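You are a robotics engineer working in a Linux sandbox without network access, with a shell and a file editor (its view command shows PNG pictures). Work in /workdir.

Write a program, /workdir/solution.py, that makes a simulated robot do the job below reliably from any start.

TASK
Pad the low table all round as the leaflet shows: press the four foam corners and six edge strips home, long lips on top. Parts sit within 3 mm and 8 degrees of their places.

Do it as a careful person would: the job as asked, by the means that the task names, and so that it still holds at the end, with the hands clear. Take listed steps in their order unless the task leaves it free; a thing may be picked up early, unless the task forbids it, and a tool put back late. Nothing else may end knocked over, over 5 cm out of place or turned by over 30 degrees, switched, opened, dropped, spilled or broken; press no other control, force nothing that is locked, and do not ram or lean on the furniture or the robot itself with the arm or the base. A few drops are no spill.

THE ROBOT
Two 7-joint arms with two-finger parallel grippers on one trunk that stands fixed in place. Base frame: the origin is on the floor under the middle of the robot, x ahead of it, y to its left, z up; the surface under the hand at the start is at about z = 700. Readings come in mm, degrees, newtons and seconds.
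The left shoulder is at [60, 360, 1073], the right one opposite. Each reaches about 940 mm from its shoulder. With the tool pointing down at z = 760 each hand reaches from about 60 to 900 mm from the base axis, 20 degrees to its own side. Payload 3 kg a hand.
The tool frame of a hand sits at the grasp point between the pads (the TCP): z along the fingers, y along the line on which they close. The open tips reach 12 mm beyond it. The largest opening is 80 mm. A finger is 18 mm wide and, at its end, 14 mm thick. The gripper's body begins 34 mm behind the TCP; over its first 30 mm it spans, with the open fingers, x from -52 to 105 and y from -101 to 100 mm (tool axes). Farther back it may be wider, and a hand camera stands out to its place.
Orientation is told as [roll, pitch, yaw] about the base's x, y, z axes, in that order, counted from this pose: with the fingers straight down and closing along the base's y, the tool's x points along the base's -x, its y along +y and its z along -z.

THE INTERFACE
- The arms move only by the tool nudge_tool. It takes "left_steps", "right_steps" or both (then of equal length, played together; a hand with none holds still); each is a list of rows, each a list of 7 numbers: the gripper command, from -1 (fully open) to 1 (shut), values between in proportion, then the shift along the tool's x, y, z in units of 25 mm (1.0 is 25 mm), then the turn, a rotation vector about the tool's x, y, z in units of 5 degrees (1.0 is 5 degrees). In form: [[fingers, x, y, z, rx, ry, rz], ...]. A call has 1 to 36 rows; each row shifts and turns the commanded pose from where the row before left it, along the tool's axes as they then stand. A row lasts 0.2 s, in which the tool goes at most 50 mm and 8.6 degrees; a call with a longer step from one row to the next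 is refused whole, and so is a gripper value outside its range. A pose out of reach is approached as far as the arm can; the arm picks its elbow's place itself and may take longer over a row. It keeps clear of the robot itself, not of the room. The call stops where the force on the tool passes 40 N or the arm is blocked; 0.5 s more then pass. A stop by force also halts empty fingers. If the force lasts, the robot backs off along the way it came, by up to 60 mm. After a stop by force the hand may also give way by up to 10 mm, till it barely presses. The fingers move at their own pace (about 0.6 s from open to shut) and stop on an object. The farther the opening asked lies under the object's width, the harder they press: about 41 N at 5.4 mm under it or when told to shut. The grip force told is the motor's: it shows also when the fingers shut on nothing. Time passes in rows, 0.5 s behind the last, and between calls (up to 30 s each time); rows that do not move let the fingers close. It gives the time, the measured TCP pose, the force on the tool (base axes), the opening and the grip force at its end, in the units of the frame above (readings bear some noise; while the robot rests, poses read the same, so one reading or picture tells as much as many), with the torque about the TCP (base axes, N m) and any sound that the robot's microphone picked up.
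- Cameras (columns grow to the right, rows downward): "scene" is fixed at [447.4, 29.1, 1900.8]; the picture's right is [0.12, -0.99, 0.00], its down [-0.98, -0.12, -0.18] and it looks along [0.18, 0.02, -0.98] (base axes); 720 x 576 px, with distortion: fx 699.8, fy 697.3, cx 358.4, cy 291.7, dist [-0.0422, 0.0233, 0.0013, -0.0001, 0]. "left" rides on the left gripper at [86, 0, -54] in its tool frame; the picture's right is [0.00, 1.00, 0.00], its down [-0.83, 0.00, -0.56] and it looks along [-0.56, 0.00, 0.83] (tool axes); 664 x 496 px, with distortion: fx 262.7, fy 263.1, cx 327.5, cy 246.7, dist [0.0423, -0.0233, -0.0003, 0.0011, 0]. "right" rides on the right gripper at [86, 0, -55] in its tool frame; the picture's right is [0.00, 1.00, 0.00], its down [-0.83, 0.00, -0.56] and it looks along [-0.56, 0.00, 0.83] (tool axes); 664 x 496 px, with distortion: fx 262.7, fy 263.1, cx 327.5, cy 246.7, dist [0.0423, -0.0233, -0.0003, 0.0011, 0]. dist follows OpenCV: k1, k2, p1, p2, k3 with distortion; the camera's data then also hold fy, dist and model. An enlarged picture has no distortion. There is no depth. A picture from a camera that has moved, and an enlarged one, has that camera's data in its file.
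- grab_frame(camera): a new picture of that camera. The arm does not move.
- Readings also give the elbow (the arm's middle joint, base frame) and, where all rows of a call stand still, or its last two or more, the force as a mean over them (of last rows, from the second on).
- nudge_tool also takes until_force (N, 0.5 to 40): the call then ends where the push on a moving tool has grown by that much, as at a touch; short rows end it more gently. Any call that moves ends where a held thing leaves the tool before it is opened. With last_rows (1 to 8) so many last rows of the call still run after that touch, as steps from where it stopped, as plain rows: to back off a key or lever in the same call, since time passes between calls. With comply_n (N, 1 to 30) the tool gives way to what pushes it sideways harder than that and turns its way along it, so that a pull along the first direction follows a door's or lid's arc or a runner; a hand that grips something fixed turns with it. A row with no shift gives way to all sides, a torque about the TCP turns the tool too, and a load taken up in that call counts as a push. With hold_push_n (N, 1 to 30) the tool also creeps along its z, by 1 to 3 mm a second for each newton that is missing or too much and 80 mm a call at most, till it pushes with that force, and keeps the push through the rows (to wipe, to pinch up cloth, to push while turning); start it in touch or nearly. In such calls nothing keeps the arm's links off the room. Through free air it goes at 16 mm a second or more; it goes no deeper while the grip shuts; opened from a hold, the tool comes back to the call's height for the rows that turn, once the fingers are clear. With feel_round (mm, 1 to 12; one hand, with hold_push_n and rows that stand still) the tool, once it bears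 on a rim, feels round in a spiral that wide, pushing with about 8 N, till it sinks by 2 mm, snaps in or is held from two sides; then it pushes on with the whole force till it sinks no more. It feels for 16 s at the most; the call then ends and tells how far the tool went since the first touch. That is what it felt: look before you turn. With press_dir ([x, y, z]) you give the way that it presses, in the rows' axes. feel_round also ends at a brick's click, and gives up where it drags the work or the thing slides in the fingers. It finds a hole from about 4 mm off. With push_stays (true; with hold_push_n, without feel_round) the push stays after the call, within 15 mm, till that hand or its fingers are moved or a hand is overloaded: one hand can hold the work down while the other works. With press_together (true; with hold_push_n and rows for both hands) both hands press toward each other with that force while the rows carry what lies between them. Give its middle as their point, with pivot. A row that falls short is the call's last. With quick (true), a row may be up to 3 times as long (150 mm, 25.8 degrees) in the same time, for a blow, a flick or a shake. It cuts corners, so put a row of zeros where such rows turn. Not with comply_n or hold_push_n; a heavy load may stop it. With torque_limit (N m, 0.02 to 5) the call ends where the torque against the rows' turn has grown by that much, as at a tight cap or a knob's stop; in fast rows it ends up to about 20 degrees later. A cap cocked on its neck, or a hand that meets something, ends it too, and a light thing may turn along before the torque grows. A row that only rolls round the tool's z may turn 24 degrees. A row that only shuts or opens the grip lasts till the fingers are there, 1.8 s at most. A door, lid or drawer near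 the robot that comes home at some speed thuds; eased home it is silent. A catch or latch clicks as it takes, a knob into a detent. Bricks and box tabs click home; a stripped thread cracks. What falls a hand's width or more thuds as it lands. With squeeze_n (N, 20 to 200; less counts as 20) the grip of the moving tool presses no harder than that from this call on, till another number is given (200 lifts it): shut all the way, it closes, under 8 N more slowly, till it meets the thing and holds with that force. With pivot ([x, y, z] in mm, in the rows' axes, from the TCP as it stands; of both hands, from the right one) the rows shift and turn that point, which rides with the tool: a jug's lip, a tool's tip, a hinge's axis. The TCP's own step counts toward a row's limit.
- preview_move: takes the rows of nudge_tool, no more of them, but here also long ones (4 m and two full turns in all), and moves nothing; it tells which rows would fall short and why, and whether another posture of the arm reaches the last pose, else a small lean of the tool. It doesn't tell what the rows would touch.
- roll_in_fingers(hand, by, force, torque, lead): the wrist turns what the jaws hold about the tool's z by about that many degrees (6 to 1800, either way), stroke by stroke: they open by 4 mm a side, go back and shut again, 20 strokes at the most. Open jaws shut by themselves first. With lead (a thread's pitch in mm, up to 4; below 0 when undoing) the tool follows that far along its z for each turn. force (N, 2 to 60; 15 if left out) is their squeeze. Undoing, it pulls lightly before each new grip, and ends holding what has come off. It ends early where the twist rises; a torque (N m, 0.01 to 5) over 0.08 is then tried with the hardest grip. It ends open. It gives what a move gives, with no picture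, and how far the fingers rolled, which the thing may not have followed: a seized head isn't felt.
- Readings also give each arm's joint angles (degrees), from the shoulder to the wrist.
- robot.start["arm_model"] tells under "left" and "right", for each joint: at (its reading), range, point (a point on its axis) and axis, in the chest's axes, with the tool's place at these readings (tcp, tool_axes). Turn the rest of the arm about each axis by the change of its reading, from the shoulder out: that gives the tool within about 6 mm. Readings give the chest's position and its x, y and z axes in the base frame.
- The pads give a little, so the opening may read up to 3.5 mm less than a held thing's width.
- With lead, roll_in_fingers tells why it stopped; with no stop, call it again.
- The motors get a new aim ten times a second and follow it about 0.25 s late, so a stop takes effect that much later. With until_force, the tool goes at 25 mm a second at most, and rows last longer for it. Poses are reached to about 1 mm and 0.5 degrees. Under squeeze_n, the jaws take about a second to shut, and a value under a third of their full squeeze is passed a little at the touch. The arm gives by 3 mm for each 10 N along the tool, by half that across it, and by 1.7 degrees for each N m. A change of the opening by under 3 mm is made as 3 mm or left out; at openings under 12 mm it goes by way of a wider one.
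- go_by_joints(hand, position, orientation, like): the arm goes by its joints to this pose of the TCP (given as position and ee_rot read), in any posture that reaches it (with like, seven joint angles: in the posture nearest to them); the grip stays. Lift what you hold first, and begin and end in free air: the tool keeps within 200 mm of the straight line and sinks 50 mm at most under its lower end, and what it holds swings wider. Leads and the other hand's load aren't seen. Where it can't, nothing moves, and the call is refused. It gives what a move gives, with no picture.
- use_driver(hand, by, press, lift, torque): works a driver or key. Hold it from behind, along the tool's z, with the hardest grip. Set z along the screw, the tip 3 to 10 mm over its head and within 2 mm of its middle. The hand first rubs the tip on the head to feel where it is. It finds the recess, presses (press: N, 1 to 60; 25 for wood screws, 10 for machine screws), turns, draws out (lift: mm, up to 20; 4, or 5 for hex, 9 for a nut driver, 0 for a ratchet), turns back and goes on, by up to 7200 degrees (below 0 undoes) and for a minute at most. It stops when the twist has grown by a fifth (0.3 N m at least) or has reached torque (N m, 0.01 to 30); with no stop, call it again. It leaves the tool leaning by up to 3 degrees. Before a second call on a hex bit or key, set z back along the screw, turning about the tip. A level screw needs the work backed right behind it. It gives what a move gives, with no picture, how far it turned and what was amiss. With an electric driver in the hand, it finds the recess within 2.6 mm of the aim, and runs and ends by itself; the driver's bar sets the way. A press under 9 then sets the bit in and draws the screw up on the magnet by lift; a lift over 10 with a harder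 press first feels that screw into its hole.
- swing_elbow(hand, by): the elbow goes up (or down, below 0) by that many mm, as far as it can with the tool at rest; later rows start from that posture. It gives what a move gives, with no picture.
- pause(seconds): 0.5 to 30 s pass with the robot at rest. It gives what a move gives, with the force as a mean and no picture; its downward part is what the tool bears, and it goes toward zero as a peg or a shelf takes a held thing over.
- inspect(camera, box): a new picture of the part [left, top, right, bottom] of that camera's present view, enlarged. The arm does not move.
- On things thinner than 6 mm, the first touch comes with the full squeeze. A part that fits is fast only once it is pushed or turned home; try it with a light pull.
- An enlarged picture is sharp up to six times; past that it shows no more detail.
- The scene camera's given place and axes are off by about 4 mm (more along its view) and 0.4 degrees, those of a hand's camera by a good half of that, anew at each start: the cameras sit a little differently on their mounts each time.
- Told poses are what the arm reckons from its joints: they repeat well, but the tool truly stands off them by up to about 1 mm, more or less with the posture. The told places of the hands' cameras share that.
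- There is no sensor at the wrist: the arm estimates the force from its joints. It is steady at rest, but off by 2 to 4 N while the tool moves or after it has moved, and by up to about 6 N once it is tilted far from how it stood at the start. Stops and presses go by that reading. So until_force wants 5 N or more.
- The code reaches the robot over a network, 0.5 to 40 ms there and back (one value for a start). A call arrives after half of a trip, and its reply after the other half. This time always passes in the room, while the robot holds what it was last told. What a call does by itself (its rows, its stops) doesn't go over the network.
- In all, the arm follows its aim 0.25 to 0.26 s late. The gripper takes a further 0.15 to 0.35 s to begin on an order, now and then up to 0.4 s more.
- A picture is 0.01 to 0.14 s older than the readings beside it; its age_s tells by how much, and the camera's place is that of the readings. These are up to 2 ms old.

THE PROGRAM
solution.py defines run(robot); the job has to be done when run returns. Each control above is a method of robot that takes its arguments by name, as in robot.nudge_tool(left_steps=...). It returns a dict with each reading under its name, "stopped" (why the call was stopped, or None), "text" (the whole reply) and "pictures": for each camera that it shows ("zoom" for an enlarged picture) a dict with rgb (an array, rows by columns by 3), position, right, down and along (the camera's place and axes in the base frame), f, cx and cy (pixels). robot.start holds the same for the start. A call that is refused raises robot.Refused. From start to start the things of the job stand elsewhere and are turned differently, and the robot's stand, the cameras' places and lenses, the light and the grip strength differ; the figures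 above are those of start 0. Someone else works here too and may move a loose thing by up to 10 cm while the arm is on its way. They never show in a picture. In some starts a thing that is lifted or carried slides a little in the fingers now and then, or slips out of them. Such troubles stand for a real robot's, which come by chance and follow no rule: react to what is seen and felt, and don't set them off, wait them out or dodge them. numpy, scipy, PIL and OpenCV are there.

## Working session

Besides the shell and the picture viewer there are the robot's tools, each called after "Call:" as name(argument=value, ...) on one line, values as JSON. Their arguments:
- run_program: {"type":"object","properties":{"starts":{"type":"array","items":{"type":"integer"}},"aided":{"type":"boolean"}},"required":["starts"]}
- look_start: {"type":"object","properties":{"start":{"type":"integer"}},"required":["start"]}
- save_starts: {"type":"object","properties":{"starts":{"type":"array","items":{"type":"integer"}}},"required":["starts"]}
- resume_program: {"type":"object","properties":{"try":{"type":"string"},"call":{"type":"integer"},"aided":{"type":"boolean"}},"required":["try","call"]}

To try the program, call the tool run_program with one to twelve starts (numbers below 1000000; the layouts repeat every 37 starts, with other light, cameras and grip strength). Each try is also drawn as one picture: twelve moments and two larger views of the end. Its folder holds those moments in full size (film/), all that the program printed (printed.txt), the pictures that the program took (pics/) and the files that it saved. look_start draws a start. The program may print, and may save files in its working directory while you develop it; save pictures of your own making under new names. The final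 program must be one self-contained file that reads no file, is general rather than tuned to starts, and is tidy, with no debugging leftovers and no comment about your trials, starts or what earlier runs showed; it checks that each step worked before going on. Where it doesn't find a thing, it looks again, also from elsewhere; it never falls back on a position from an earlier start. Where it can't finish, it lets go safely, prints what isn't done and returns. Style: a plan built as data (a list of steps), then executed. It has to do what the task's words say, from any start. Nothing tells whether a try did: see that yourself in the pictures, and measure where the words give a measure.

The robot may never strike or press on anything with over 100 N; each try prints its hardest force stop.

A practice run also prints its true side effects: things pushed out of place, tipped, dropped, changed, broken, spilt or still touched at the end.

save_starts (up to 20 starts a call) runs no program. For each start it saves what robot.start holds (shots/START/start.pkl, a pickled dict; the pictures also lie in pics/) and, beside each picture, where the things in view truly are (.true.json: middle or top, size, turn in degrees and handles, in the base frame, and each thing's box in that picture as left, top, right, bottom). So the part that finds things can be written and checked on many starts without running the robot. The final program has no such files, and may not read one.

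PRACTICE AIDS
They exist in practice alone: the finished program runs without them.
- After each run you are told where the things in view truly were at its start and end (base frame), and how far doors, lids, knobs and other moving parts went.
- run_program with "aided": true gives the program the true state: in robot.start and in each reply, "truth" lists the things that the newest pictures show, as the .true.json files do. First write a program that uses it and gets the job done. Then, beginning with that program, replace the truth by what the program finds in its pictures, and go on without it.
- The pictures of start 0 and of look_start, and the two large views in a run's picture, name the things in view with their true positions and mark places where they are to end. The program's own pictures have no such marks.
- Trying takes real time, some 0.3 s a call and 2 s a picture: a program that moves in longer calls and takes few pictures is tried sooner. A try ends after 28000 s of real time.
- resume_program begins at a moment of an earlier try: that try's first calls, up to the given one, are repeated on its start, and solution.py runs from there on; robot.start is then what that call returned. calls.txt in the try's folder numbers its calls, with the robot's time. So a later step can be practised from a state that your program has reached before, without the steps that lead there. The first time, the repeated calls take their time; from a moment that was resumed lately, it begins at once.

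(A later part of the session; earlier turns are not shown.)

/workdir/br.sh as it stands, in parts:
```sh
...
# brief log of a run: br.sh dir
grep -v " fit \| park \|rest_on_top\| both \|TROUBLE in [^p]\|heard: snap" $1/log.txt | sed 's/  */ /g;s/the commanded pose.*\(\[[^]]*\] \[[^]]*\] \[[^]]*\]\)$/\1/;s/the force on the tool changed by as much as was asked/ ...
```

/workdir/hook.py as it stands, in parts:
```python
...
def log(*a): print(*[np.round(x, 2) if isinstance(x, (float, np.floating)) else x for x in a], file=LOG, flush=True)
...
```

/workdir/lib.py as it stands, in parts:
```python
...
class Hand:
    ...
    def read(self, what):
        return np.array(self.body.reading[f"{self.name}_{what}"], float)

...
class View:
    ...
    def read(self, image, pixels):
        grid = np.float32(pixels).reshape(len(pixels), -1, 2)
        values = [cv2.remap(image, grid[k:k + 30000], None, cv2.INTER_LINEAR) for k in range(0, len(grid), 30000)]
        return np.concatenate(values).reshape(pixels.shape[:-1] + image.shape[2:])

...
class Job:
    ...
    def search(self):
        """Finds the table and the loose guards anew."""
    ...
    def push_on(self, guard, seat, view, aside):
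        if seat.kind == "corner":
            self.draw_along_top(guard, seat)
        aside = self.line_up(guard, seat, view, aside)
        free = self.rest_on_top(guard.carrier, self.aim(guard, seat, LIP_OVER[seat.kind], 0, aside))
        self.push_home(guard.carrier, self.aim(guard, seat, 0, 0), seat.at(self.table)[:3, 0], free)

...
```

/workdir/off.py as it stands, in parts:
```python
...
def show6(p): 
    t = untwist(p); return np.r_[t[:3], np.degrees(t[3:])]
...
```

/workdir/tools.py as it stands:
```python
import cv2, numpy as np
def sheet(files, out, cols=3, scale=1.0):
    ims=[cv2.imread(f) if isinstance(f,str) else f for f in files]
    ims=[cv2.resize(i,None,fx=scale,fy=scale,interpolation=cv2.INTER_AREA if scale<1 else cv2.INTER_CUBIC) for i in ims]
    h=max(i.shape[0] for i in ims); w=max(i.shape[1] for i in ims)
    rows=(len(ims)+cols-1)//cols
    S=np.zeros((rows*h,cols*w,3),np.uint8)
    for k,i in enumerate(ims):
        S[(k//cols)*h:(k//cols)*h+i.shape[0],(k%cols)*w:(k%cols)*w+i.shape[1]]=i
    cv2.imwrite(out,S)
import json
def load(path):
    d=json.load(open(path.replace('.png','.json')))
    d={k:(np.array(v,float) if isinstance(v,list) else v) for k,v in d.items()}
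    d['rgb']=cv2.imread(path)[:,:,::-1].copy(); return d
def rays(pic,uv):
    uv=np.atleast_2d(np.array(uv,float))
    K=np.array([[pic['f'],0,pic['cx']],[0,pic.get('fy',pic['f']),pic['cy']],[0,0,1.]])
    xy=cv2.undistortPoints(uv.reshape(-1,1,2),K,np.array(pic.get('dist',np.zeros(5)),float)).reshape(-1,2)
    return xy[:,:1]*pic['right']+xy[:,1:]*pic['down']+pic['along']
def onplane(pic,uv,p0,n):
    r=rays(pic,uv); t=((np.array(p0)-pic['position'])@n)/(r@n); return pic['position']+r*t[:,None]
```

```bash
cd /workdir; cat > t68.py <<'E'
import re,glob,numpy as np,pickle,sys
np.set_printoptions(precision=1,suppress=True,linewidth=200)
from lib import *
from off import show6
rows=[]
for f in sorted(sum([glob.glob(f'runs/{a}_*/log.txt') for a in ('039','041','048','049')],[])):
    L=open(f).read().splitlines(); prev=None; grip=None; R=None
    for i,l in enumerate(L):
        m=re.search(r'choose \w+ \[.*\] grip (\d+)',l)
        if m: grip=int(m.group(1))
        if 'close_on' in l or 'set_down' in l: prev=None
        m=re.search(r'#(\d+) fit corner (left|right) \w+ .*moved \[([^]]*)\].*open ([\d.]+) ([\d.]+)N gap (\S+)',l)
        if m:
            cur=(int(m.group(1)),np.array(m.group(3).split(),float),float(m.group(4)),float(m.group(6)))
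            if prev and prev[2]<60 and cur[2]>60: rows.append((f[5:-8],grip,prev,cur))
            prev=cur
        if prev and prev[2]<60 and re.search('TROUBLE in push_on.*(left the tool|not in the fingers)',l): rows.append((f[5:-8],grip,prev,None)); prev=None
recs={}
def inhand(run,n):
    if run not in recs:
        try: recs[run]={r['n']:r for r in pickle.load(open(f'runs/{run}/rec.pkl','rb'))}
        except Exception: recs[run]={}
    R=recs[run]; k=min([x for x in R if x>n],default=None)
    if k is None: return None
    for kind,p,c,w in R[k]['things']:
        if c in('left','right') and isinstance(w,tuple): return show6(w[0]@p)
for tag in ('039','041','048','049'):
    r=[x for x in rows if x[0].startswith(tag)]; ok=[x for x in r if x[3]]
    M=np.array([x[3][1] for x in ok]); print(tag,len(r),'ejected',len(r)-len(ok),'soft opening',np.mean([x[2][2] for x in r]).round(1),'mean',M.mean(0),'sd',M.std(0),'gap change',np.percentile([x[3][3]-x[2][3] for x in ok],[5,50,95]))
for x in rows:
    if not x[3]: print('EJ',x[0],x[2][0],'grip',x[1],'open',x[2][2],'gap',x[2][3])
    elif np.linalg.norm(x[3][1][:3])>4.5 or np.abs(x[3][1][3:]).max()>7: print('  big',x[0],x[2][0],'grip',x[1],'gap',x[2][3],x[3][3],x[3][1])
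import collections
print(sorted(collections.Counter(x[1] for x in rows).items()))
print([ (k,o) for k,o in enumerate(itertools.product((9, 12), (-10, 0, 15, 30), (1, -1), (1, -1)))])
E
python3 t68.py; for s in 26 12; do grep -B12 "TROUBLE in pad the corner has come off" runs/049_start$s/log.txt | sed 's/  */ /g' | cut -c1-280 | grep -v "fit table"; done
```

```text
039 44 ejected 1 soft opening 44.5 mean [ 0.9  0.5  0.4  0.1 -2.  -0.6] sd [1.1 1.6 1.  2.  2.8 1.5] gap change [-4.4 -1.6  2.3]
041 49 ejected 2 soft opening 44.1 mean [ 0.7  0.1  0.1 -0.2 -2.3 -0.5] sd [1.3 1.5 0.9 2.3 2.7 1.3] gap change [-4.5 -1.2  1.6]
048 50 ejected 2 soft opening 48.1 mean [ 0.6 -0.   0.1 -0.3 -1.6 -0.6] sd [1.1 1.1 0.8 2.  2.3 1.4] gap change [-3.1 -0.9  2.1]
049 51 ejected 3 soft opening 47.9 mean [ 0.7  0.   0.3 -0.3 -1.7  0.2] sd [0.9 1.3 0.8 1.9 1.8 1.6] gap change [-2.6 -0.8  2.4]
EJ 039_start12 56 grip 3 open 43.5 gap 4.7
  big 039_start24 52 grip 7 gap 7.4 2.9 [ 3.   2.7  1.2 -1.4 -7.2  0.5]
  big 039_start29 359 grip 13 gap 1.4 2.1 [-0.8  0.8  2.1  7.9 -3.7  2.3]
EJ 041_start12 60 grip 3 open 43.5 gap 3.2
  big 041_start27 243 grip 0 gap 7.9 2.0 [ 4.5 -3.2 -1.   3.5 -9.8  0.3]
  big 041_start30 697 grip 29 gap 0.3 2.0 [-1.   1.   1.4  7.3 -2.5  2.3]
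EJ 041_start8 58 grip 10 open 43.6 gap 1.5
EJ 048_start25 352 grip 3 open 47.7 gap 1.2
  big 048_start27 393 grip 10 gap 0.9 2.9 [-2.1  0.1  1.2  0.1  7.3 -1.8]
EJ 048_start30 410 grip 14 open 47.2 gap 0.7
EJ 049_start10 402 grip 4 open 48.2 gap 5.6
EJ 049_start51 782 grip 8 open 48.1 gap 2.9
EJ 049_start70 161 grip 7 open 46.3 gap 3.0
[(0, 28), (2, 1), (3, 34), (4, 49), (6, 12), (7, 23), (8, 10), (9, 4), (10, 5), (11, 12), (13, 6), (14, 1), (16, 2), (19, 2), (20, 1), (27, 1), (29, 1), (30, 2)]
[(0, (9, -10, 1, 1)), (1, (9, -10, 1, -1)), (2, (9, -10, -1, 1)), (3, (9, -10, -1, -1)), (4, (9, 0, 1, 1)), (5, (9, 0, 1, -1)), (6, (9, 0, -1, 1)), (7, (9, 0, -1, -1)), (8, (9, 15, 1, 1)), (9, (9, 15, 1, -1)), (10, (9, 15, -1, 1)), (11, (9, 15, -1, -1)), (12, (9, 30, 1, 1)), (13, (9, 30, 1, -1)), (14, (9, 30, -1, 1)), (15, (9, 30, -1, -1)), (16, (12, -10, 1, 1)), (17, (12, -10, 1, -1)), (18, (12, -10, -1, 1)), (19, (12, -10, -1, -1)), (20, (12, 0, 1, 1)), (21, (12, 0, 1, -1)), (22, (12, 0, -1, 1)), (23, (12, 0, -1, -1)), (24, (12, 15, 1, 1)), (25, (12, 15, 1, -1)), (26, (12, 15, -1, 1)), (27, (12, 15, -1, -1)), (28, (12, 30, 1, 1)), (29, (12, 30, 1, -1)), (30, (12, 30, -1, 1)), (31, (12, 30, -1, -1))]
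 #503 fit corner left ok 0.89 101 moved [-0.1 0.1 -0.1 -0.1 -0.8 0.2] err [-1.3 -1.4 1. ] dyaw -0.1 tilt 2.5/89 open 65.3 18.8N gap 5.2
 #509 fit corner left ok 0.89 100 moved [ 0.1 -0.2 0. -0. -0.1 -0. ] err [-1.6 -1.8 1.3] dyaw -0.0 tilt 2.9/88 open 65.3 18.7N gap 5.2
 #509 line_up aside 0.0
 #512 stopped in row 1 (left hand): the held thing left the tool; the commanded pose is now the measured one ['heard: thud'] [-2.6, -0.6, 0.1] [-1.0, -1.2, 0.1] [745.1 242.9 876.1]
 #516 stopped in row 1 (left hand): the held thing left the tool; the commanded pose is now the measured one [] [-2.2, -1.0, 0.2] [-1.1, -1.1, 0.1] [744.9 242.9 876.1]
 #522 rest_on_top dz -4.87 [-0.7 -0.9 0.7]
 #526 push_home False past -8.2 F -0.68 [-2.2 2.2 -0.2] hold [-1.1 -1.1 0. ] curve -8:1
 #526 push_on aside 0.0
 #540 fit corner table FAIL 0.01 1 moved [0. 0. 0. 0. 0. 0.] err [ 43.3 -15.7 123.5] dyaw 57.6 tilt 3.2/90 
 TROUBLE in pad the corner has come off the edge
 #157 fit corner right ok 0.89 103 moved [ 0.8 -0.5 -0.8 -3.6 -1.3 -0.5] err [-2.4 -0.5 -0.7] dyaw 0.4 tilt 6.9/95 open 64.8 21.2N gap 5.5
 #163 fit corner right ok 0.88 103 moved [ 0.5 0. 0.9 -0.3 -1.9 -0.1] err [-1.9 -0.6 0.2] dyaw -0.2 tilt 4.8/94 open 64.8 21.8N gap 4.2
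 #165 fit corner right ok 0.88 105 moved [ 0.2 -0.2 -0. 0. -0.2 -0. ] err [-1.3 -0.4 0.1] dyaw 0.4 tilt 3.3/92 open 64.8 21.6N gap 4.1
 #165 line_up aside 0.0
 #171 stopped in row 1 (right hand): the held thing left the tool; the commanded pose is now the measured one ['heard: thud'] [-3.3, 0.2, 2.2] [1.6, 0.7, -0.8] [366.1 -12.6 854. ]
 #174 rest_on_top dz -3.19 [-0.1 0.1 0. ]
 #178 push_home False past -8.39 F -0.08 [ 0.2 -0.3 0.3] hold [-3.1 -0.3 2.3] curve -8:1
 #178 push_on aside 0.0
 #192 fit corner table FAIL 0.01 1 moved [0. 0. 0. 0. 0. 0.] err [ 61.9 16. 115.5] dyaw -1.8 tilt 3.0/90 
 TROUBLE in pad the corner has come off the edge
```

```bash
cd /workdir; for s in 10 30 60; do echo == $s; grep -m1 -B7 -A1 "TROUBLE in line_up stopped in row 3" runs/049_start$s/log.txt | sed 's/  */ /g;s/the force on the tool changed.*now li/touch/' | cut -c1-200; done; echo == 72;  grep  -B40 "TROUBLE in pad the corner does not go" runs/049_start72/log.txt | grep -v "fit table\|off_seat" | sed 's/  */ /g;s/the force on the tool changed.*now li/touch/' | cut -c1-290; echo == 42; grep -B6 -A8 "TROUBLE in both" runs/049_start42/log.txt | sed 's/  */ /g' | cut -c1-200
```

```text
== 10
 #637 fit corner left ok 0.87 78 moved [ 2.4 0.1 -2.8 -3.9 -0.2 -4.1] err [-0.3 0.1 0.2] dyaw -0.5 tilt 2.5/91 open 48.2 10.1N gap 2.3
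 #637 draw_along_top 48.2 [ 2.6 2.8 -1.8 -4.8 1. -4.5]
 #639 fit corner left ok 0.84 65 moved [ 0.7 1.5 -1.6 1. -1.5 -1.4] err [ 1. 2.3 -1.5] dyaw -2.0 tilt 4.9/91 open 48.2 10.4N gap 3.9
 #639 fit table None ok 0.83 78 moved [-0.6 0.3 -0.8 -0.1 -0.3 -0.5] err [ 0.4 -1.1 0.4] dyaw -1.0 tilt 3.4/3 
 #644 fit corner left ok 0.95 102 moved [-1.2 -1.7 1.8 2.5 -1.8 1.2] err [0.1 0.7 1.7] dyaw -0.9 tilt 6.4/91 open 66.0 18.1N gap 2.6
 #644 fit table None ok 0.85 95 moved [ 0.1 0.1 0.1 -0.1 0. 0. ] err [ 0.5 -1.1 0.5] dyaw -1.0 tilt 3.4/3 
 #645 stopped in row 3 (left hand): touch [] [-1.8, -0.7, 0.4] [-0.9, 0.6, -0.7]
 TROUBLE in line_up stopped in row 3 (left hand): touches on the row's line, as far along as th
 TROUBLE in push_on stopped in row 3 (left hand): touches on the row's line, as far along as th
== 30
 #691 fit strip left ok 0.94 127 moved [-0.1 -0.3 0.1 -0.3 4.6 -0.1] err [ 1. -0.8 0.4] dyaw -0.5 tilt 5.4/91 open 24.8 10.5N gap 4.2
 #691 fit table None ok 0.67 41 moved [ 1.1 0.8 -0.1 -0.1 -0.1 -0.3] err [1.1 1.8 1.9] dyaw 0.1 tilt 2.9/3 
 #697 fit strip left ok 0.93 123 moved [-0.2 0.5 -0.2 0.6 -0. 0. ] err [ 0.8 -0.1 0.1] dyaw 0.2 tilt 3.5/96 open 24.8 10.6N gap 4.3
 #697 fit table None ok 0.75 87 moved [ 1.3 -0.6 -0.9 -0.3 -0. 0.1] err [2.5 0.8 1. ] dyaw 0.1 tilt 2.9/3 
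 #703 fit strip left ok 0.96 100 moved [-0.9 -0.7 -0.1 -0.8 -7.9 0.2] err [-0.8 -0.9 0.6] dyaw 0.2 tilt 8.4/99 open 34.6 22.4N gap 2.0
 #703 fit table None ok 0.73 108 moved [ 1.2 -0.2 -0.2 -0.1 -0. -0.1] err [3.8 0.5 0.9] dyaw 0.0 tilt 2.9/3 
 #704 stopped in row 3 (left hand): touch [] [0.9, -1.6, -0.2] [0.8, -1.1, 0.9]
 TROUBLE in line_up stopped in row 3 (left hand): touches on the row's line, as far along as th
 TROUBLE in push_on stopped in row 3 (left hand): touches on the row's line, as far along as th
== 60
 #458 fit corner right ok 0.97 90 moved [-0.7 0.8 -2.7 0.6 -2.3 -1. ] err [ 1.7 -2. -0.9] dyaw 1.0 tilt 6.5/94 open 47.6 10.1N gap 4.0
 #458 draw_along_top 47.6 [ 1.5 -1.4 -3.2 0.3 -4. 1.2]
 #460 fit corner right ok 0.96 86 moved [-0.3 0.5 -0.1 0.1 -0.7 -0. ] err [ 1.7 -1.3 -1.4] dyaw 1.1 tilt 5.5/92 open 47.6 9.6N gap 3.7
 #460 fit table None ok 0.66 78 moved [-1.7 -0.5 -0.9 -0.2 -0.1 -0. ] err [ 0.4 -2. -0.6] dyaw 0.2 tilt 5.4/6 
 #466 fit corner right ok 0.97 93 moved [-0.1 0.8 0.2 -0.7 3.2 -1.9] err [ 0.4 -0.9 0.5] dyaw -0.8 tilt 5.0/92 open 65.6 20.0N gap 5.5
 #466 fit table None ok 0.72 112 moved [-1.6 -1.5 -2.9 -0.8 -0.6 0.2] err [-0.5 -4.4 -3.6] dyaw 0.4 tilt 6.2/6 
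 #467 stopped in row 3 (right hand): the force on the tool changed by as much as was asked; the commanded pose now l [] [0.4, -1.2, -0.6] [-0.8, 0.4, 0.2]
 TROUBLE in line_up stopped in row 3 (right hand): touches on the row's line, as far along as t
 TROUBLE in push_on stopped in row 3 (right hand): touches on the row's line, as far along as t
== 72
 #239 fit corner right ok 0.99 102 moved [-0.1 0. 0.3 0. 0.4 -0.2] err [-0.1 -1.4 0.5] dyaw -0.9 tilt 6.6/87 open 66.8 17.9N gap -0.3
 #242 fit corner right ok 0.97 103 moved [-0.1 -0.2 -0.4 0. -0. 0.1] err [ 0.7 -0.8 0.3] dyaw -0.3 tilt 6.6/87 open 66.8 18.1N gap 0.1
 #242 line_up aside 0.0
 #249 rest_on_top dz -1.67 [ 1.1 -1.9 5.2]
 #250 stopped in row 11 (right hand): the force on the tool changed by as much as was asked; the commanded pose now [] [-0.2, 1.5, -1.4] [-0.6, 0.2, 1.3]
 #274 stopped in row 1 (left hand): the held thing left the tool; the commanded pose is now the measured one [] [-2.6, 4.6, 0.0] [-0.7, -2.2, 2.1] [ 591.2 -138.9 870.9]
 #275 push_home False past -9.17 F 0.14 [-1.2 -0.4 2.3] hold [-1.6 0.4 -1.9] curve -16:1 -16:3 -16:5 -14:5 -13:6 -12:9 -11:10/0.1 -10:12/0.2 -9:13/0.2 -9:14/0.2 -9:16/0.2 -8:18/0.3 -8:19/0.3 -7:21/0.3 -6:22/0.3 -6:24/0.3 -5:25/0.4 -5:28/0.5 -4:29/0.5 -3:31/0.5 -4:17/0.3 -5:11/0.2 -7:9/0.1 
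 #275 push_on aside 0.0
 #279 fit corner right ok 1.00 106 moved [ 0.5 0.3 0. 0.3 0. -0. ] err [ 0.4 -1.3 -0.2] dyaw -0.6 tilt 6.4/87 open 66.8 18.2N gap -0.0
#279 t=359 draw_back the other corner of the first long side
 #282 fit corner right ok 1.00 106 moved [-0.3 0. 0.2 0. 0.1 0. ] err [ 0.2 -0.9 0.2] dyaw -0.6 tilt 6.5/87 open 66.8 18.0N gap -0.1
 #288 draw_along_top 66.8 [ 1. -1.4 2.7 -1.8 -2.7 -1.5]
 #290 fit corner right ok 0.98 101 moved [-0. -0. 0.2 -0.1 0. -0.2] err [ 0.5 -1.5 -0.1] dyaw -0.9 tilt 6.4/88 open 66.8 18.0N gap -0.2
 #294 fit corner right ok 1.00 108 moved [ 0.1 -0.2 -0.5 -0. -0.5 0.2] err [ 0.4 -1.1 0.3] dyaw -0.7 tilt 5.9/88 open 66.8 17.8N gap 0.0
 #300 fit corner right ok 1.00 106 moved [ 0. -0.1 0.3 -0. 0. -0.1] err [ 0.3 -0.6 -0.2] dyaw -0.8 tilt 6.1/87 open 66.8 17.8N gap -0.3
 #306 fit corner right ok 0.98 103 moved [ 0. 0. 0.1 0.1 -0.1 0.1] err [ 1.2 -1.1 0.1] dyaw -0.2 tilt 6.2/87 open 66.8 18.4N gap -0.5
 #306 line_up aside 0.0
 #311 rest_on_top dz -1.18 [ 1.1 -0.5 3.4]
 #312 stopped in row 10 (right hand): the force on the tool changed by as much as was asked; the commanded pose now [] [-0.9, 1.8, -0.3] [-1.3, -1.4, 4.2]
 #340 push_home False past -6.38 F -0.07 [-0.7 -0.7 -1.9] hold [-1. 3. -1.1] curve -15:1 -15:4 -14:5 -14:7 -14:8 -12:8 -12:11/0.2 -10:12/0.2 -10:13/0.3 -9:14/0.3 -9:17/0.4 -9:19/0.4 -8:20/0.4 -7:21/0.4 -7:23/0.5 -6:25/0.5 -5:25/0.5 -4:27/0.6 -3:27/0.6 -2:29/0.7 -2:29/0.7 -1:31/0.8 -1:17/0.
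 #340 push_on aside 0.0
 #344 fit corner right ok 0.98 104 moved [ 0.3 0.5 -0.4 1.7 1.2 0.5] err [ 1.1 -1.3 -0.3] dyaw -0.4 tilt 6.4/86 open 66.6 17.7N gap -0.3
#344 t=419 draw_back the other corner of the first long side
 #347 fit corner right ok 0.99 108 moved [-0.2 -0. -0.3 -0.1 -0.5 -0.1] err [ 0. -1. -0.1] dyaw -0.5 tilt 6.1/87 open 66.5 17.9N gap -0.2
 TROUBLE in pad the corner does not go onto the edge
== 42
#442 t=629 move_table 
#442 t=629 carry_table 
 #446 fit table None ok 0.57 341 moved [-0.3 -1.8 0.4 1.3 0.7 0.8] err [ 2. -1.3 -0.7] dyaw 0.5 tilt 5.3/5 
 #449 both [1.4 9.8 0.2] [ -6.4 -15.8 3.1] err [ 0.8 -0.5 -0.6] dyaw 0.5 tilt 5.3/5
 #450 both [ 2.5 12. -8.8] [ -5.4 -13.9 -7.6] err [ 0.9 4.4 -53.4] dyaw 0.5 tilt 5.3/5
 #451 both [ 4.2 11.7 -5.9] [ -4.9 -12.9 -4.5] err [ 0.9 3.6 -53. ] dyaw 0.8 tilt 6.6/6
 TROUBLE in both the hands have fallen short
 TROUBLE in carry_table the hands have fallen short
 TROUBLE in move_table the hands have fallen short
 TROUBLE in pad the hands have fallen short
#458 t=690 recover
#458 t=690 search
 #462 fit table None ok 0.88 362 moved [-2.7 1.7 2.5 0.1 0.2 -0.5] err [-0.5 -0.3 1.2] dyaw 0.2 tilt 6.5/6 
 #462 fit strip None ok 0.98 61 moved [-0.5 0.4 0.4 0.1 -0. -0.2] err [-0.6 -0.5 1.5] dyaw -0.4 tilt 0.2/90 
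 #462 fit strip None ok 0.98 58 moved [-0.1 0.3 0. 0. -0. -0.1] err [-0.3 -0.5 1.7] dyaw -0.3 tilt 0.1/90 
```

```bash
cd /workdir; awk '/pad one strip of the first/{f=1} f' runs/049_start51/log.txt | sed 's/  */ /g;s/the commanded pose.*\(\[[^]]*\] \[[^]]*\] \[[^]]*\]\)$/\1/;s/the force on the tool changed by as much as was asked/touch/' | grep -v "park\|TROUBLE in [^p]\|fit \| both \|off_seat\|close_on\|push_on\|line_up\|rest_on\|recover\|search" | cut -c1-170 | head -110
```

```text
#255 t=351 pad one strip of the first long side
 #255 choose right [ 782.9 -355.6 735. ] grip 3 
 #258 examine True err [ 0.5 -2.5 2.4] dyaw -0.1 tilt 0.4/90 0.98 0.78 0.7 0.82 0.78 0.83 0.72 0.74 0.82 0.82
 #268 stopped in row 10 (right hand): the held thing left the tool; [0.7, -2.2, 0.3] [-0.3, -0.3, 2.1] [ 780.2 -356. 839.4]
 TROUBLE in pad the strip is not in the fingers
#283 t=395 pad one strip of the first long side
 #283 choose right [ 855.7 -355.3 733.3] grip 3 
 #286 examine True err [ 0.1 -2.6 0.3] dyaw -0.1 tilt 0.5/90 1.0 0.82 0.74 0.82 0.8 0.79 0.78 0.78 0.79 0.81
 TROUBLE in pad the strip is not where it was
#292 t=413 pad one strip of the first long side
 #292 choose right [ 751.4 -356.1 727.5] grip 9 
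 #297 examine False err [-0.7 3.1 1.4] dyaw -0.7 tilt 117.5/158 0.72 0.67 0.74 0.67 0.73 0.76 0.87 1.0 0.75 0.8
 #297 choose left [711.6 315.7 738.4] grip 3 
 #300 examine True err [3. 0.2 3. ] dyaw -0.1 tilt 0.5/90 1.0 0.83 0.81 0.84 0.81 0.82 0.73 0.72 0.83 0.8
 TROUBLE in pad there is no room for the right hand at the table's edge
#312 t=453 set_down 
 #316 stopped in row 9 (left hand): touch; [] [0.8, -2.3, 1.2] [-0.2, -2.6, 1.3]
#329 t=484 pad one strip of the first long side
 #329 choose right [522.5 -7.2 869.4] grip 11 
 #333 examine True err [ 1.1 -6. -4. ] dyaw 0.3 tilt 2.4/96 0.99 0.82 0.87 0.88 0.82 0.79 0.62 0.43 0.84 0.78
 #346 by joints [-20.5 -5.2 4.7 123.3 0.5 62. -81. ] 519.1
 #350 take_places block 2 err [0.9 0.1 0.9] dyaw 0.1 tilt 6.1/6
 #424 push_home False past 2.54 F -3.83 [ 3.3 -1.8 1.2] hold [-5. 1.9 2.1] curve -10:2 -9:2 -7:3 -7:4 -7:6 -6:8 -5:10/-0.0 -5:11/-0.1 -4:13/-0.1 -4:15/-0.1 -2:15/-0.2 -2:
#428 t=598 draw_back one strip of the first long side
 TROUBLE in pad the strip has slid in the fingers
#431 t=601 set_down 
 #435 stopped in row 8 (right hand): touch; [] [0.9, -0.9, 0.3] [-0.6, -2.5, 1.4]
#448 t=628 pad one strip of the first long side
 #448 choose right [496.2 -77.1 870.7] grip 9 
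 #453 examine True err [-0.8 1.3 2.4] dyaw -0.5 tilt 3.5/84 0.97 0.87 0.92 0.86 0.78 0.8 0.71 0.79 0.8 0.8
 #468 stopped in row 3 (right hand): the held thing left the tool; [-0.9, -0.7, -0.1] [-0.8, -1.1, -0.3] [497.2 -79.9 966.6]
 TROUBLE in pad stopped in row 3 (right hand): the held thing left the tool; the commanded pose is now the measured one
#491 t=699 pad one strip of the first long side
 #491 choose left [785.1 314.6 734.7] grip 2 
 #496 examine True err [ 3.2 -0.6 3.3] dyaw -0.0 tilt 0.6/90 1.0 0.78 0.73 0.84 0.8 0.84 0.79 0.72 0.83 0.8
 TROUBLE in pad there is no room for the right hand at the table's edge
#509 t=738 set_down 
 #513 stopped in row 9 (left hand): touch; [] [0.5, -1.7, 2.6] [0.5, -0.1, 0.8]
#526 t=766 pad one strip of the first long side
 #526 choose right [547. 61. 871.1] grip 9 
 #529 examine True err [ 1.6 -5.2 -2.8] dyaw -0.5 tilt 2.2/95 0.96 0.77 0.64 0.79 0.82 0.77 0.51 0.36 0.84 0.72
 #546 take_places block 2 err [1.3 0.8 0.9] dyaw -0.6 tilt 5.9/6
 #585 ['heard: snap'] [-0.2, -1.4, 1.4] [3.6, -2.9, 4.5]
 #586 push_home True past 0.47 F -3.97 [ 2.6 -3.9 1.8] hold [-0.8 -1. 2.2] curve -8:-1 -7:-1 -6:-2 -4:-1 -4:1 -2:1 -2:2 -0:4 0:3 0:3
#598 t=860 pad the other strip of the first long side
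 #598 choose right [ 799. -403.4 735. ] grip 3 
 #601 examine True err [-0.2 -2.7 0.9] dyaw -0.3 tilt 0.6/90 1.0 0.83 0.71 0.86 0.76 0.82 0.78 0.76 0.81 0.81
 #605 stopped in row 5 (right hand): touch; [] [0.9, -1.8, 1.4] [-1.3, -1.3, 1.7]
 TROUBLE in pad the fingers do not get round the strip
#610 t=883 pad the other strip of the first long side
 #610 choose left [857. 314.3 734.6] grip 13 
 #613 examine True err [ 1.5 -0.7 1.2] dyaw -0.1 tilt 1.4/90 0.99 0.87 0.85 0.82 0.81 0.83 0.77 0.8 0.85 0.85
 #629 take_places block 13 err [-2. 0.6 0.7] dyaw 0.1 tilt 5.7/6
 #666 ['heard: snap'] [4.9, -2.8, 9.2] [-1.9, 0.2, 0.9]
 #669 push_home True past 1.17 F -0.61 [0.5 0.1 1.6] hold [-1.9 0.2 0.8] curve -11:4 -10:4 -8:4 -6:5 -5:5 -4:5 -1:5 -1:5 0:6 2:6 2:4 2:3 1:1
#675 t=963 pad one corner of the second long side
 #675 choose left [620. 253.9 730.2] grip 4 
 #678 examine True err [-3.2 -1.9 0.5] dyaw -0.4 tilt 0.2/90 0.96 0.0 0.04 0.56
 #696 take_places block 4 err [-1.3 0.6 1. ] dyaw -0.1 tilt 6.1/6
 #704 stopped in row 10 (left hand): touch; [] [0.6, -1.8, 0.1] [-1.0, 0.2, 0.1]
 #717 draw_along_top 47.7 [ 1.7 -2. -1.7 3.1 0.9 2. ]
 #752 ['heard: snap'] [-1.4, 18.5, 5.3] [0.1, -13.2, 2.4]
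 #755 push_home True past 1.96 F -0.39 [ 0.2 0.4 -1.6] hold [-1.1 -6.8 1.8] curve -10:5 -9:5 -7:5 -6:5 -4:4 -3:6 -3:8 -2:10/0.2 -1:10/0.1 0:12/0.1 1:14/0.1 2:15/-0.0 3:16
#761 t=1065 pad the other corner of the second long side
 #761 choose right [ 619. -306.5 733.7] grip 8 
 #764 examine True err [-3. 1.5 0.6] dyaw -0.3 tilt 0.4/90 0.99 0.0 0.06 0.55
 #782 take_places block 4 err [-2.2 -0.1 2.2] dyaw -0.3 tilt 5.2/6
 #790 stopped in row 11 (right hand): touch; [] [0.8, 0.4, 0.2] [-2.0, 0.6, 3.2]
 #793 stopped in row 1 (right hand): the held thing left the tool; [] [0.5, 0.2, 0.0] [-0.9, -0.3, 2.0]
 #801 stopped in row 3 (right hand): the held thing left the tool; [-0.1, -0.3, -0.4] [-0.5, -1.2, 0.8] [ 363.9 -128.7 894. ]
#818 t=1149 press the other corner of the second long side right
 TROUBLE in press there is no room for the right hand at the table's edge
 TROUBLE in pad there is no room for the right hand at the table's edge
#824 t=1163 pad the other corner of the second long side
#824 t=1163 press the other corner of the second long side right
 TROUBLE in press there is no room for the right hand at the table's edge
 TROUBLE in pad there is no room for the right hand at the table's edge
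#828 t=1166 pad the other corner of the second long side
#828 t=1166 press the other corner of the second long side right
 TROUBLE in press there is no room for the right hand at the table's edge
 TROUBLE in pad there is no room for the right hand at the table's edge
#832 t=1168 pad the other corner of the second long side
#832 t=1168 press the other corner of the second long side right
 TROUBLE in press there is no room for the right hand at the table's edge
 TROUBLE in pad there is no room for the right hand at the table's edge
#836 t=1171 pad the other corner of the second long side
#836 t=1171 press the other corner of the second long side right
 TROUBLE in press there is no room for the right hand at the table's edge
 TROUBLE in pad there is no room for the right hand at the table's edge
#840 t=1174 pad the other corner of the second long side
#840 t=1174 press the other corner of the second long side right
 TROUBLE in press there is no room for the right hand at the table's edge
 TROUBLE in pad there is no room for the right hand at the table's edge
#844 t=1176 pad the other corner of the second long side
#844 t=1176 press the other corner of the second long side right
 TROUBLE in press there is no room for the right hand at the table's edge
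 TROUBLE in pad there is no room for the right hand at the table's edge
#844 t=1176 withdraw
 #846 by joints [ -9.3 -5.1 -6.2 123.2 -0.8 62. -80.1] 1181.9
```

```bash
cd /workdir && wc -l src/* && cat mk.sh && cat hook.py && cat ed.py
```

```text
    78 src/a_geometry.py
   136 src/b_arms.py
   159 src/c_body.py
   115 src/d_things.py
   237 src/e_sight.py
    70 src/ee_search.py
    99 src/f_routes.py
   191 src/g_grips.py
   301 src/h_choices.py
   102 src/i_room.py
   759 src/j_job.py
  2247 total
#!/bin/bash
# usage: mk.sh [extra files]  -> lib.py from src, solution.py = lib + extras
cd /workdir; cat src/*.py > lib.py; cat lib.py "$@" > solution.py; python3 -c "import ast;ast.parse(open('solution.py').read())"


# ---- dev hooks
import pickle, traceback
np.set_printoptions(precision=1, suppress=True, linewidth=220)
LOG = open('log.txt', 'w'); REC = []; JOB = []
def log(*a): print(*[np.round(x, 2) if isinstance(x, (float, np.floating)) else x for x in a], file=LOG, flush=True)
def six(p):
    t = untwist(p); return np.r_[t[:3], np.degrees(t[3:])]
def nameof(c): return None if c is None else getattr(c, 'name', 'table')
def truth_of(b, thing):
    c = [t for t in b.reading.get('truth', []) if thing.kind in t['name'] and 'size' in t and ('foam' in t['name'] or thing.kind == 'table')]
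    if not c: return ''
    p = apply(thing.place, (0, 0, -67.2) if thing.kind == 'table' else (0, 0, 0))
    t = min(c, key=lambda t: np.linalg.norm(t['centre'] - p))
    yaw = heading(thing.place[:, 1 if thing.kind != 'table' else 0])
    return f"err {(p - t['centre']) @ thing.place[:3, :3]} dyaw {(yaw - t['yaw'] + 90) % 180 - 90:.1f} tilt {np.degrees(np.arccos(thing.place[2, 2])):.1f}/{t['tilt']}"
_call = Body.call
def call(self, control, **k):
    self.n = getattr(self, 'n', 0) + 1
    r = _call(self, control, **k)
    heard = [l for l in r['text'].splitlines() if l.startswith('heard')]
    if control == 'go_by_joints': log(f'    #{self.n} by joints', np.array(r[k['hand'] + '_joint angles']), r['time'])
    if r['stopped'] or heard: log(f'    #{self.n}', (r['stopped'] or '')[:110], heard, r['left_ft_force'], r['right_ft_force'], *[(np.array(r[h.name + '_position'])) for h in self.hands if h.squeezing and 'left the' in (r['stopped'] or '')])
    return r
Body.call = call
_look = Room.look
def look(self, hand):
    v = _look(self, hand); v.n = self.body.n
    REC.append(dict(n=v.n, hand=hand.name, reading={k: x for k, x in self.body.reading.items() if k not in ('pictures', 'text')},
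                    things=[(t.kind, t.pose, nameof(t.carrier), t.grip and (t.grip.pose, t.grip.width, t.grip.opening)) for t in self.things],
                    cams={h.name: (c.pose, c.cast) for h, c in self.cameras.items()}, asked={h.name: h.asked for h in self.body.hands}, home=JOB[0].home if JOB else None))
    return v
Room.look = look
_fit = fit; LAST = [None]; SHARES = []
def fit(*a, **k):
    LAST[0] = _fit(*a, **k); SHARES.append(LAST[0][0]); return LAST[0]
_refit = Room.refit
def refit(self, thing, views, *a, **k):
    p = thing.pose; ok = _refit(self, thing, views, *a, **k)
    log(f'  #{self.body.n} fit', thing.kind, nameof(thing.carrier), 'ok' if ok else 'FAIL', f'{LAST[0][0]:.2f} {LAST[0][1]}', 'moved', six(inverse(p) @ thing.pose), truth_of(self.body, thing),
        f'open {thing.carrier.opening:.1f} {thing.carrier.read("gripper_force"):.1f}N gap {finger_gap(thing):.1f}' if isinstance(thing.carrier, Hand) else '')
    return ok
Room.refit = refit
def trace(name, after=None):
    f = getattr(Job, name)
    def g(self, *a, **k):
        if not JOB: JOB.append(self)
        if not after: log(f'#{getattr(self.body, "n", 0)} t={self.body.reading["time"]:.0f}', name, *[getattr(x, 'name', '') for x in a])
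        try: r = f(self, *a, **k)
        except Trouble as e: log('  TROUBLE in', name, str(e)[:150]); raise
        if after: log(f'  #{self.body.n}', name, *after(self, r, *a))
        return r
    setattr(Job, name, g)
for n in ('survey', 'search', 'bring_within_reach', 'put_table_back', 'look_over', 'pad', 'recover', 'withdraw', 'park', 'set_down', 'press', 'take_off', 'draw_back', 'hand_over', 'move_table', 'carry_table'): trace(n)
trace('survey', lambda j, r: [six(c.pose) for c in j.room.cameras.values()] + [len(j.loose), j.table.pose[:3, 3], truth_of(j.body, j.table)])
trace('choose', lambda j, r, s: r and [r[0].name, r[1].pose[:3, 3], 'grip', (GRIPS[s.kind] + HOLDS[s.kind]).index(r[2]), 'RELAY' * int(r[3])] or ['NONE'])
trace('take_places', lambda j, r, w, p, s: ['block', s.blocks.index(r[0]), truth_of(j.body, j.table)])
trace('examine', lambda j, r, h, g, grip: [r[1], truth_of(j.body, g), *SHARES[-2 * len(ROLLS[g.kind]):]])
trace('both', lambda j, r, *a: [h.force for h in j.hands] + [truth_of(j.body, j.table)])
trace('push_home', lambda j, r, h, goal, way, free: [j.snapped, 'past', (h.pose - goal)[:3, 3] @ way, 'F', h.force @ way, h.force, 'hold', j.block[0].force, 'curve', *CURVE])
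trace('off_seat', lambda j, r, g, s: [r, truth_of(j.body, j.table)])
trace('close_on', lambda j, r, h, g, grip, near: ['short', (grip.pose @ r)[:3, 3], h.force])
trace('push_on', lambda j, r, g, s, v, a: ['aside', a])
trace('rest_on_top', lambda j, r, h, goal: ['dz', (h.pose - goal)[:3, 3] @ j.table.pose[:3, 2], h.force - r])
CURVE = []; _push = Job.push_home
def push_home(self, hand, goal, way, free):
    CURVE.clear(); go = hand.go
    def g(*a, **k):
        r = go(*a, **k); CURVE.append(f'{(hand.pose - goal)[:3, 3] @ way:.0f}:{(free - hand.force) @ way:.0f}' + (f'/{hand.read("ft_torque")[2]:.1f}' if (free - hand.force) @ way > 9 else '')); return r
    hand.go = g
    try: return _push(self, hand, goal, way, free)
    finally: del hand.go
Job.push_home = push_home
_run = run
def run(robot):
    try: _run(robot)
    except Exception: log(traceback.format_exc()); raise
    finally: pickle.dump(REC, open('rec.pkl', 'wb'))
trace('draw_along_top', lambda j, r, g, s: [g.carrier.opening, six(g.grip.pose @ g.pose)])
trace('line_up', lambda j, r, *a: ['aside', r])
trace('check_padding', lambda j, r: ['open', [s.name for s in j.open_seats], 'hooked', len(j.hooked)])
def sub(f,a,b,n=1):
    s=open(f).read(); assert a in s,(f,a); open(f,'w').write(s.replace(a,b,n))
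def cut(f,a,b,new):
    s=open(f).read(); i=s.index(a); j=s.index(b,i) if b else len(s); open(f,'w').write(s[:i]+new+s[j:])
A,B,C,D,E,EE,F,G,H,I,J=['src/'+n+'.py' for n in 'a_geometry b_arms c_body d_things e_sight ee_search f_routes g_grips h_choices i_room j_job'.split()]
```

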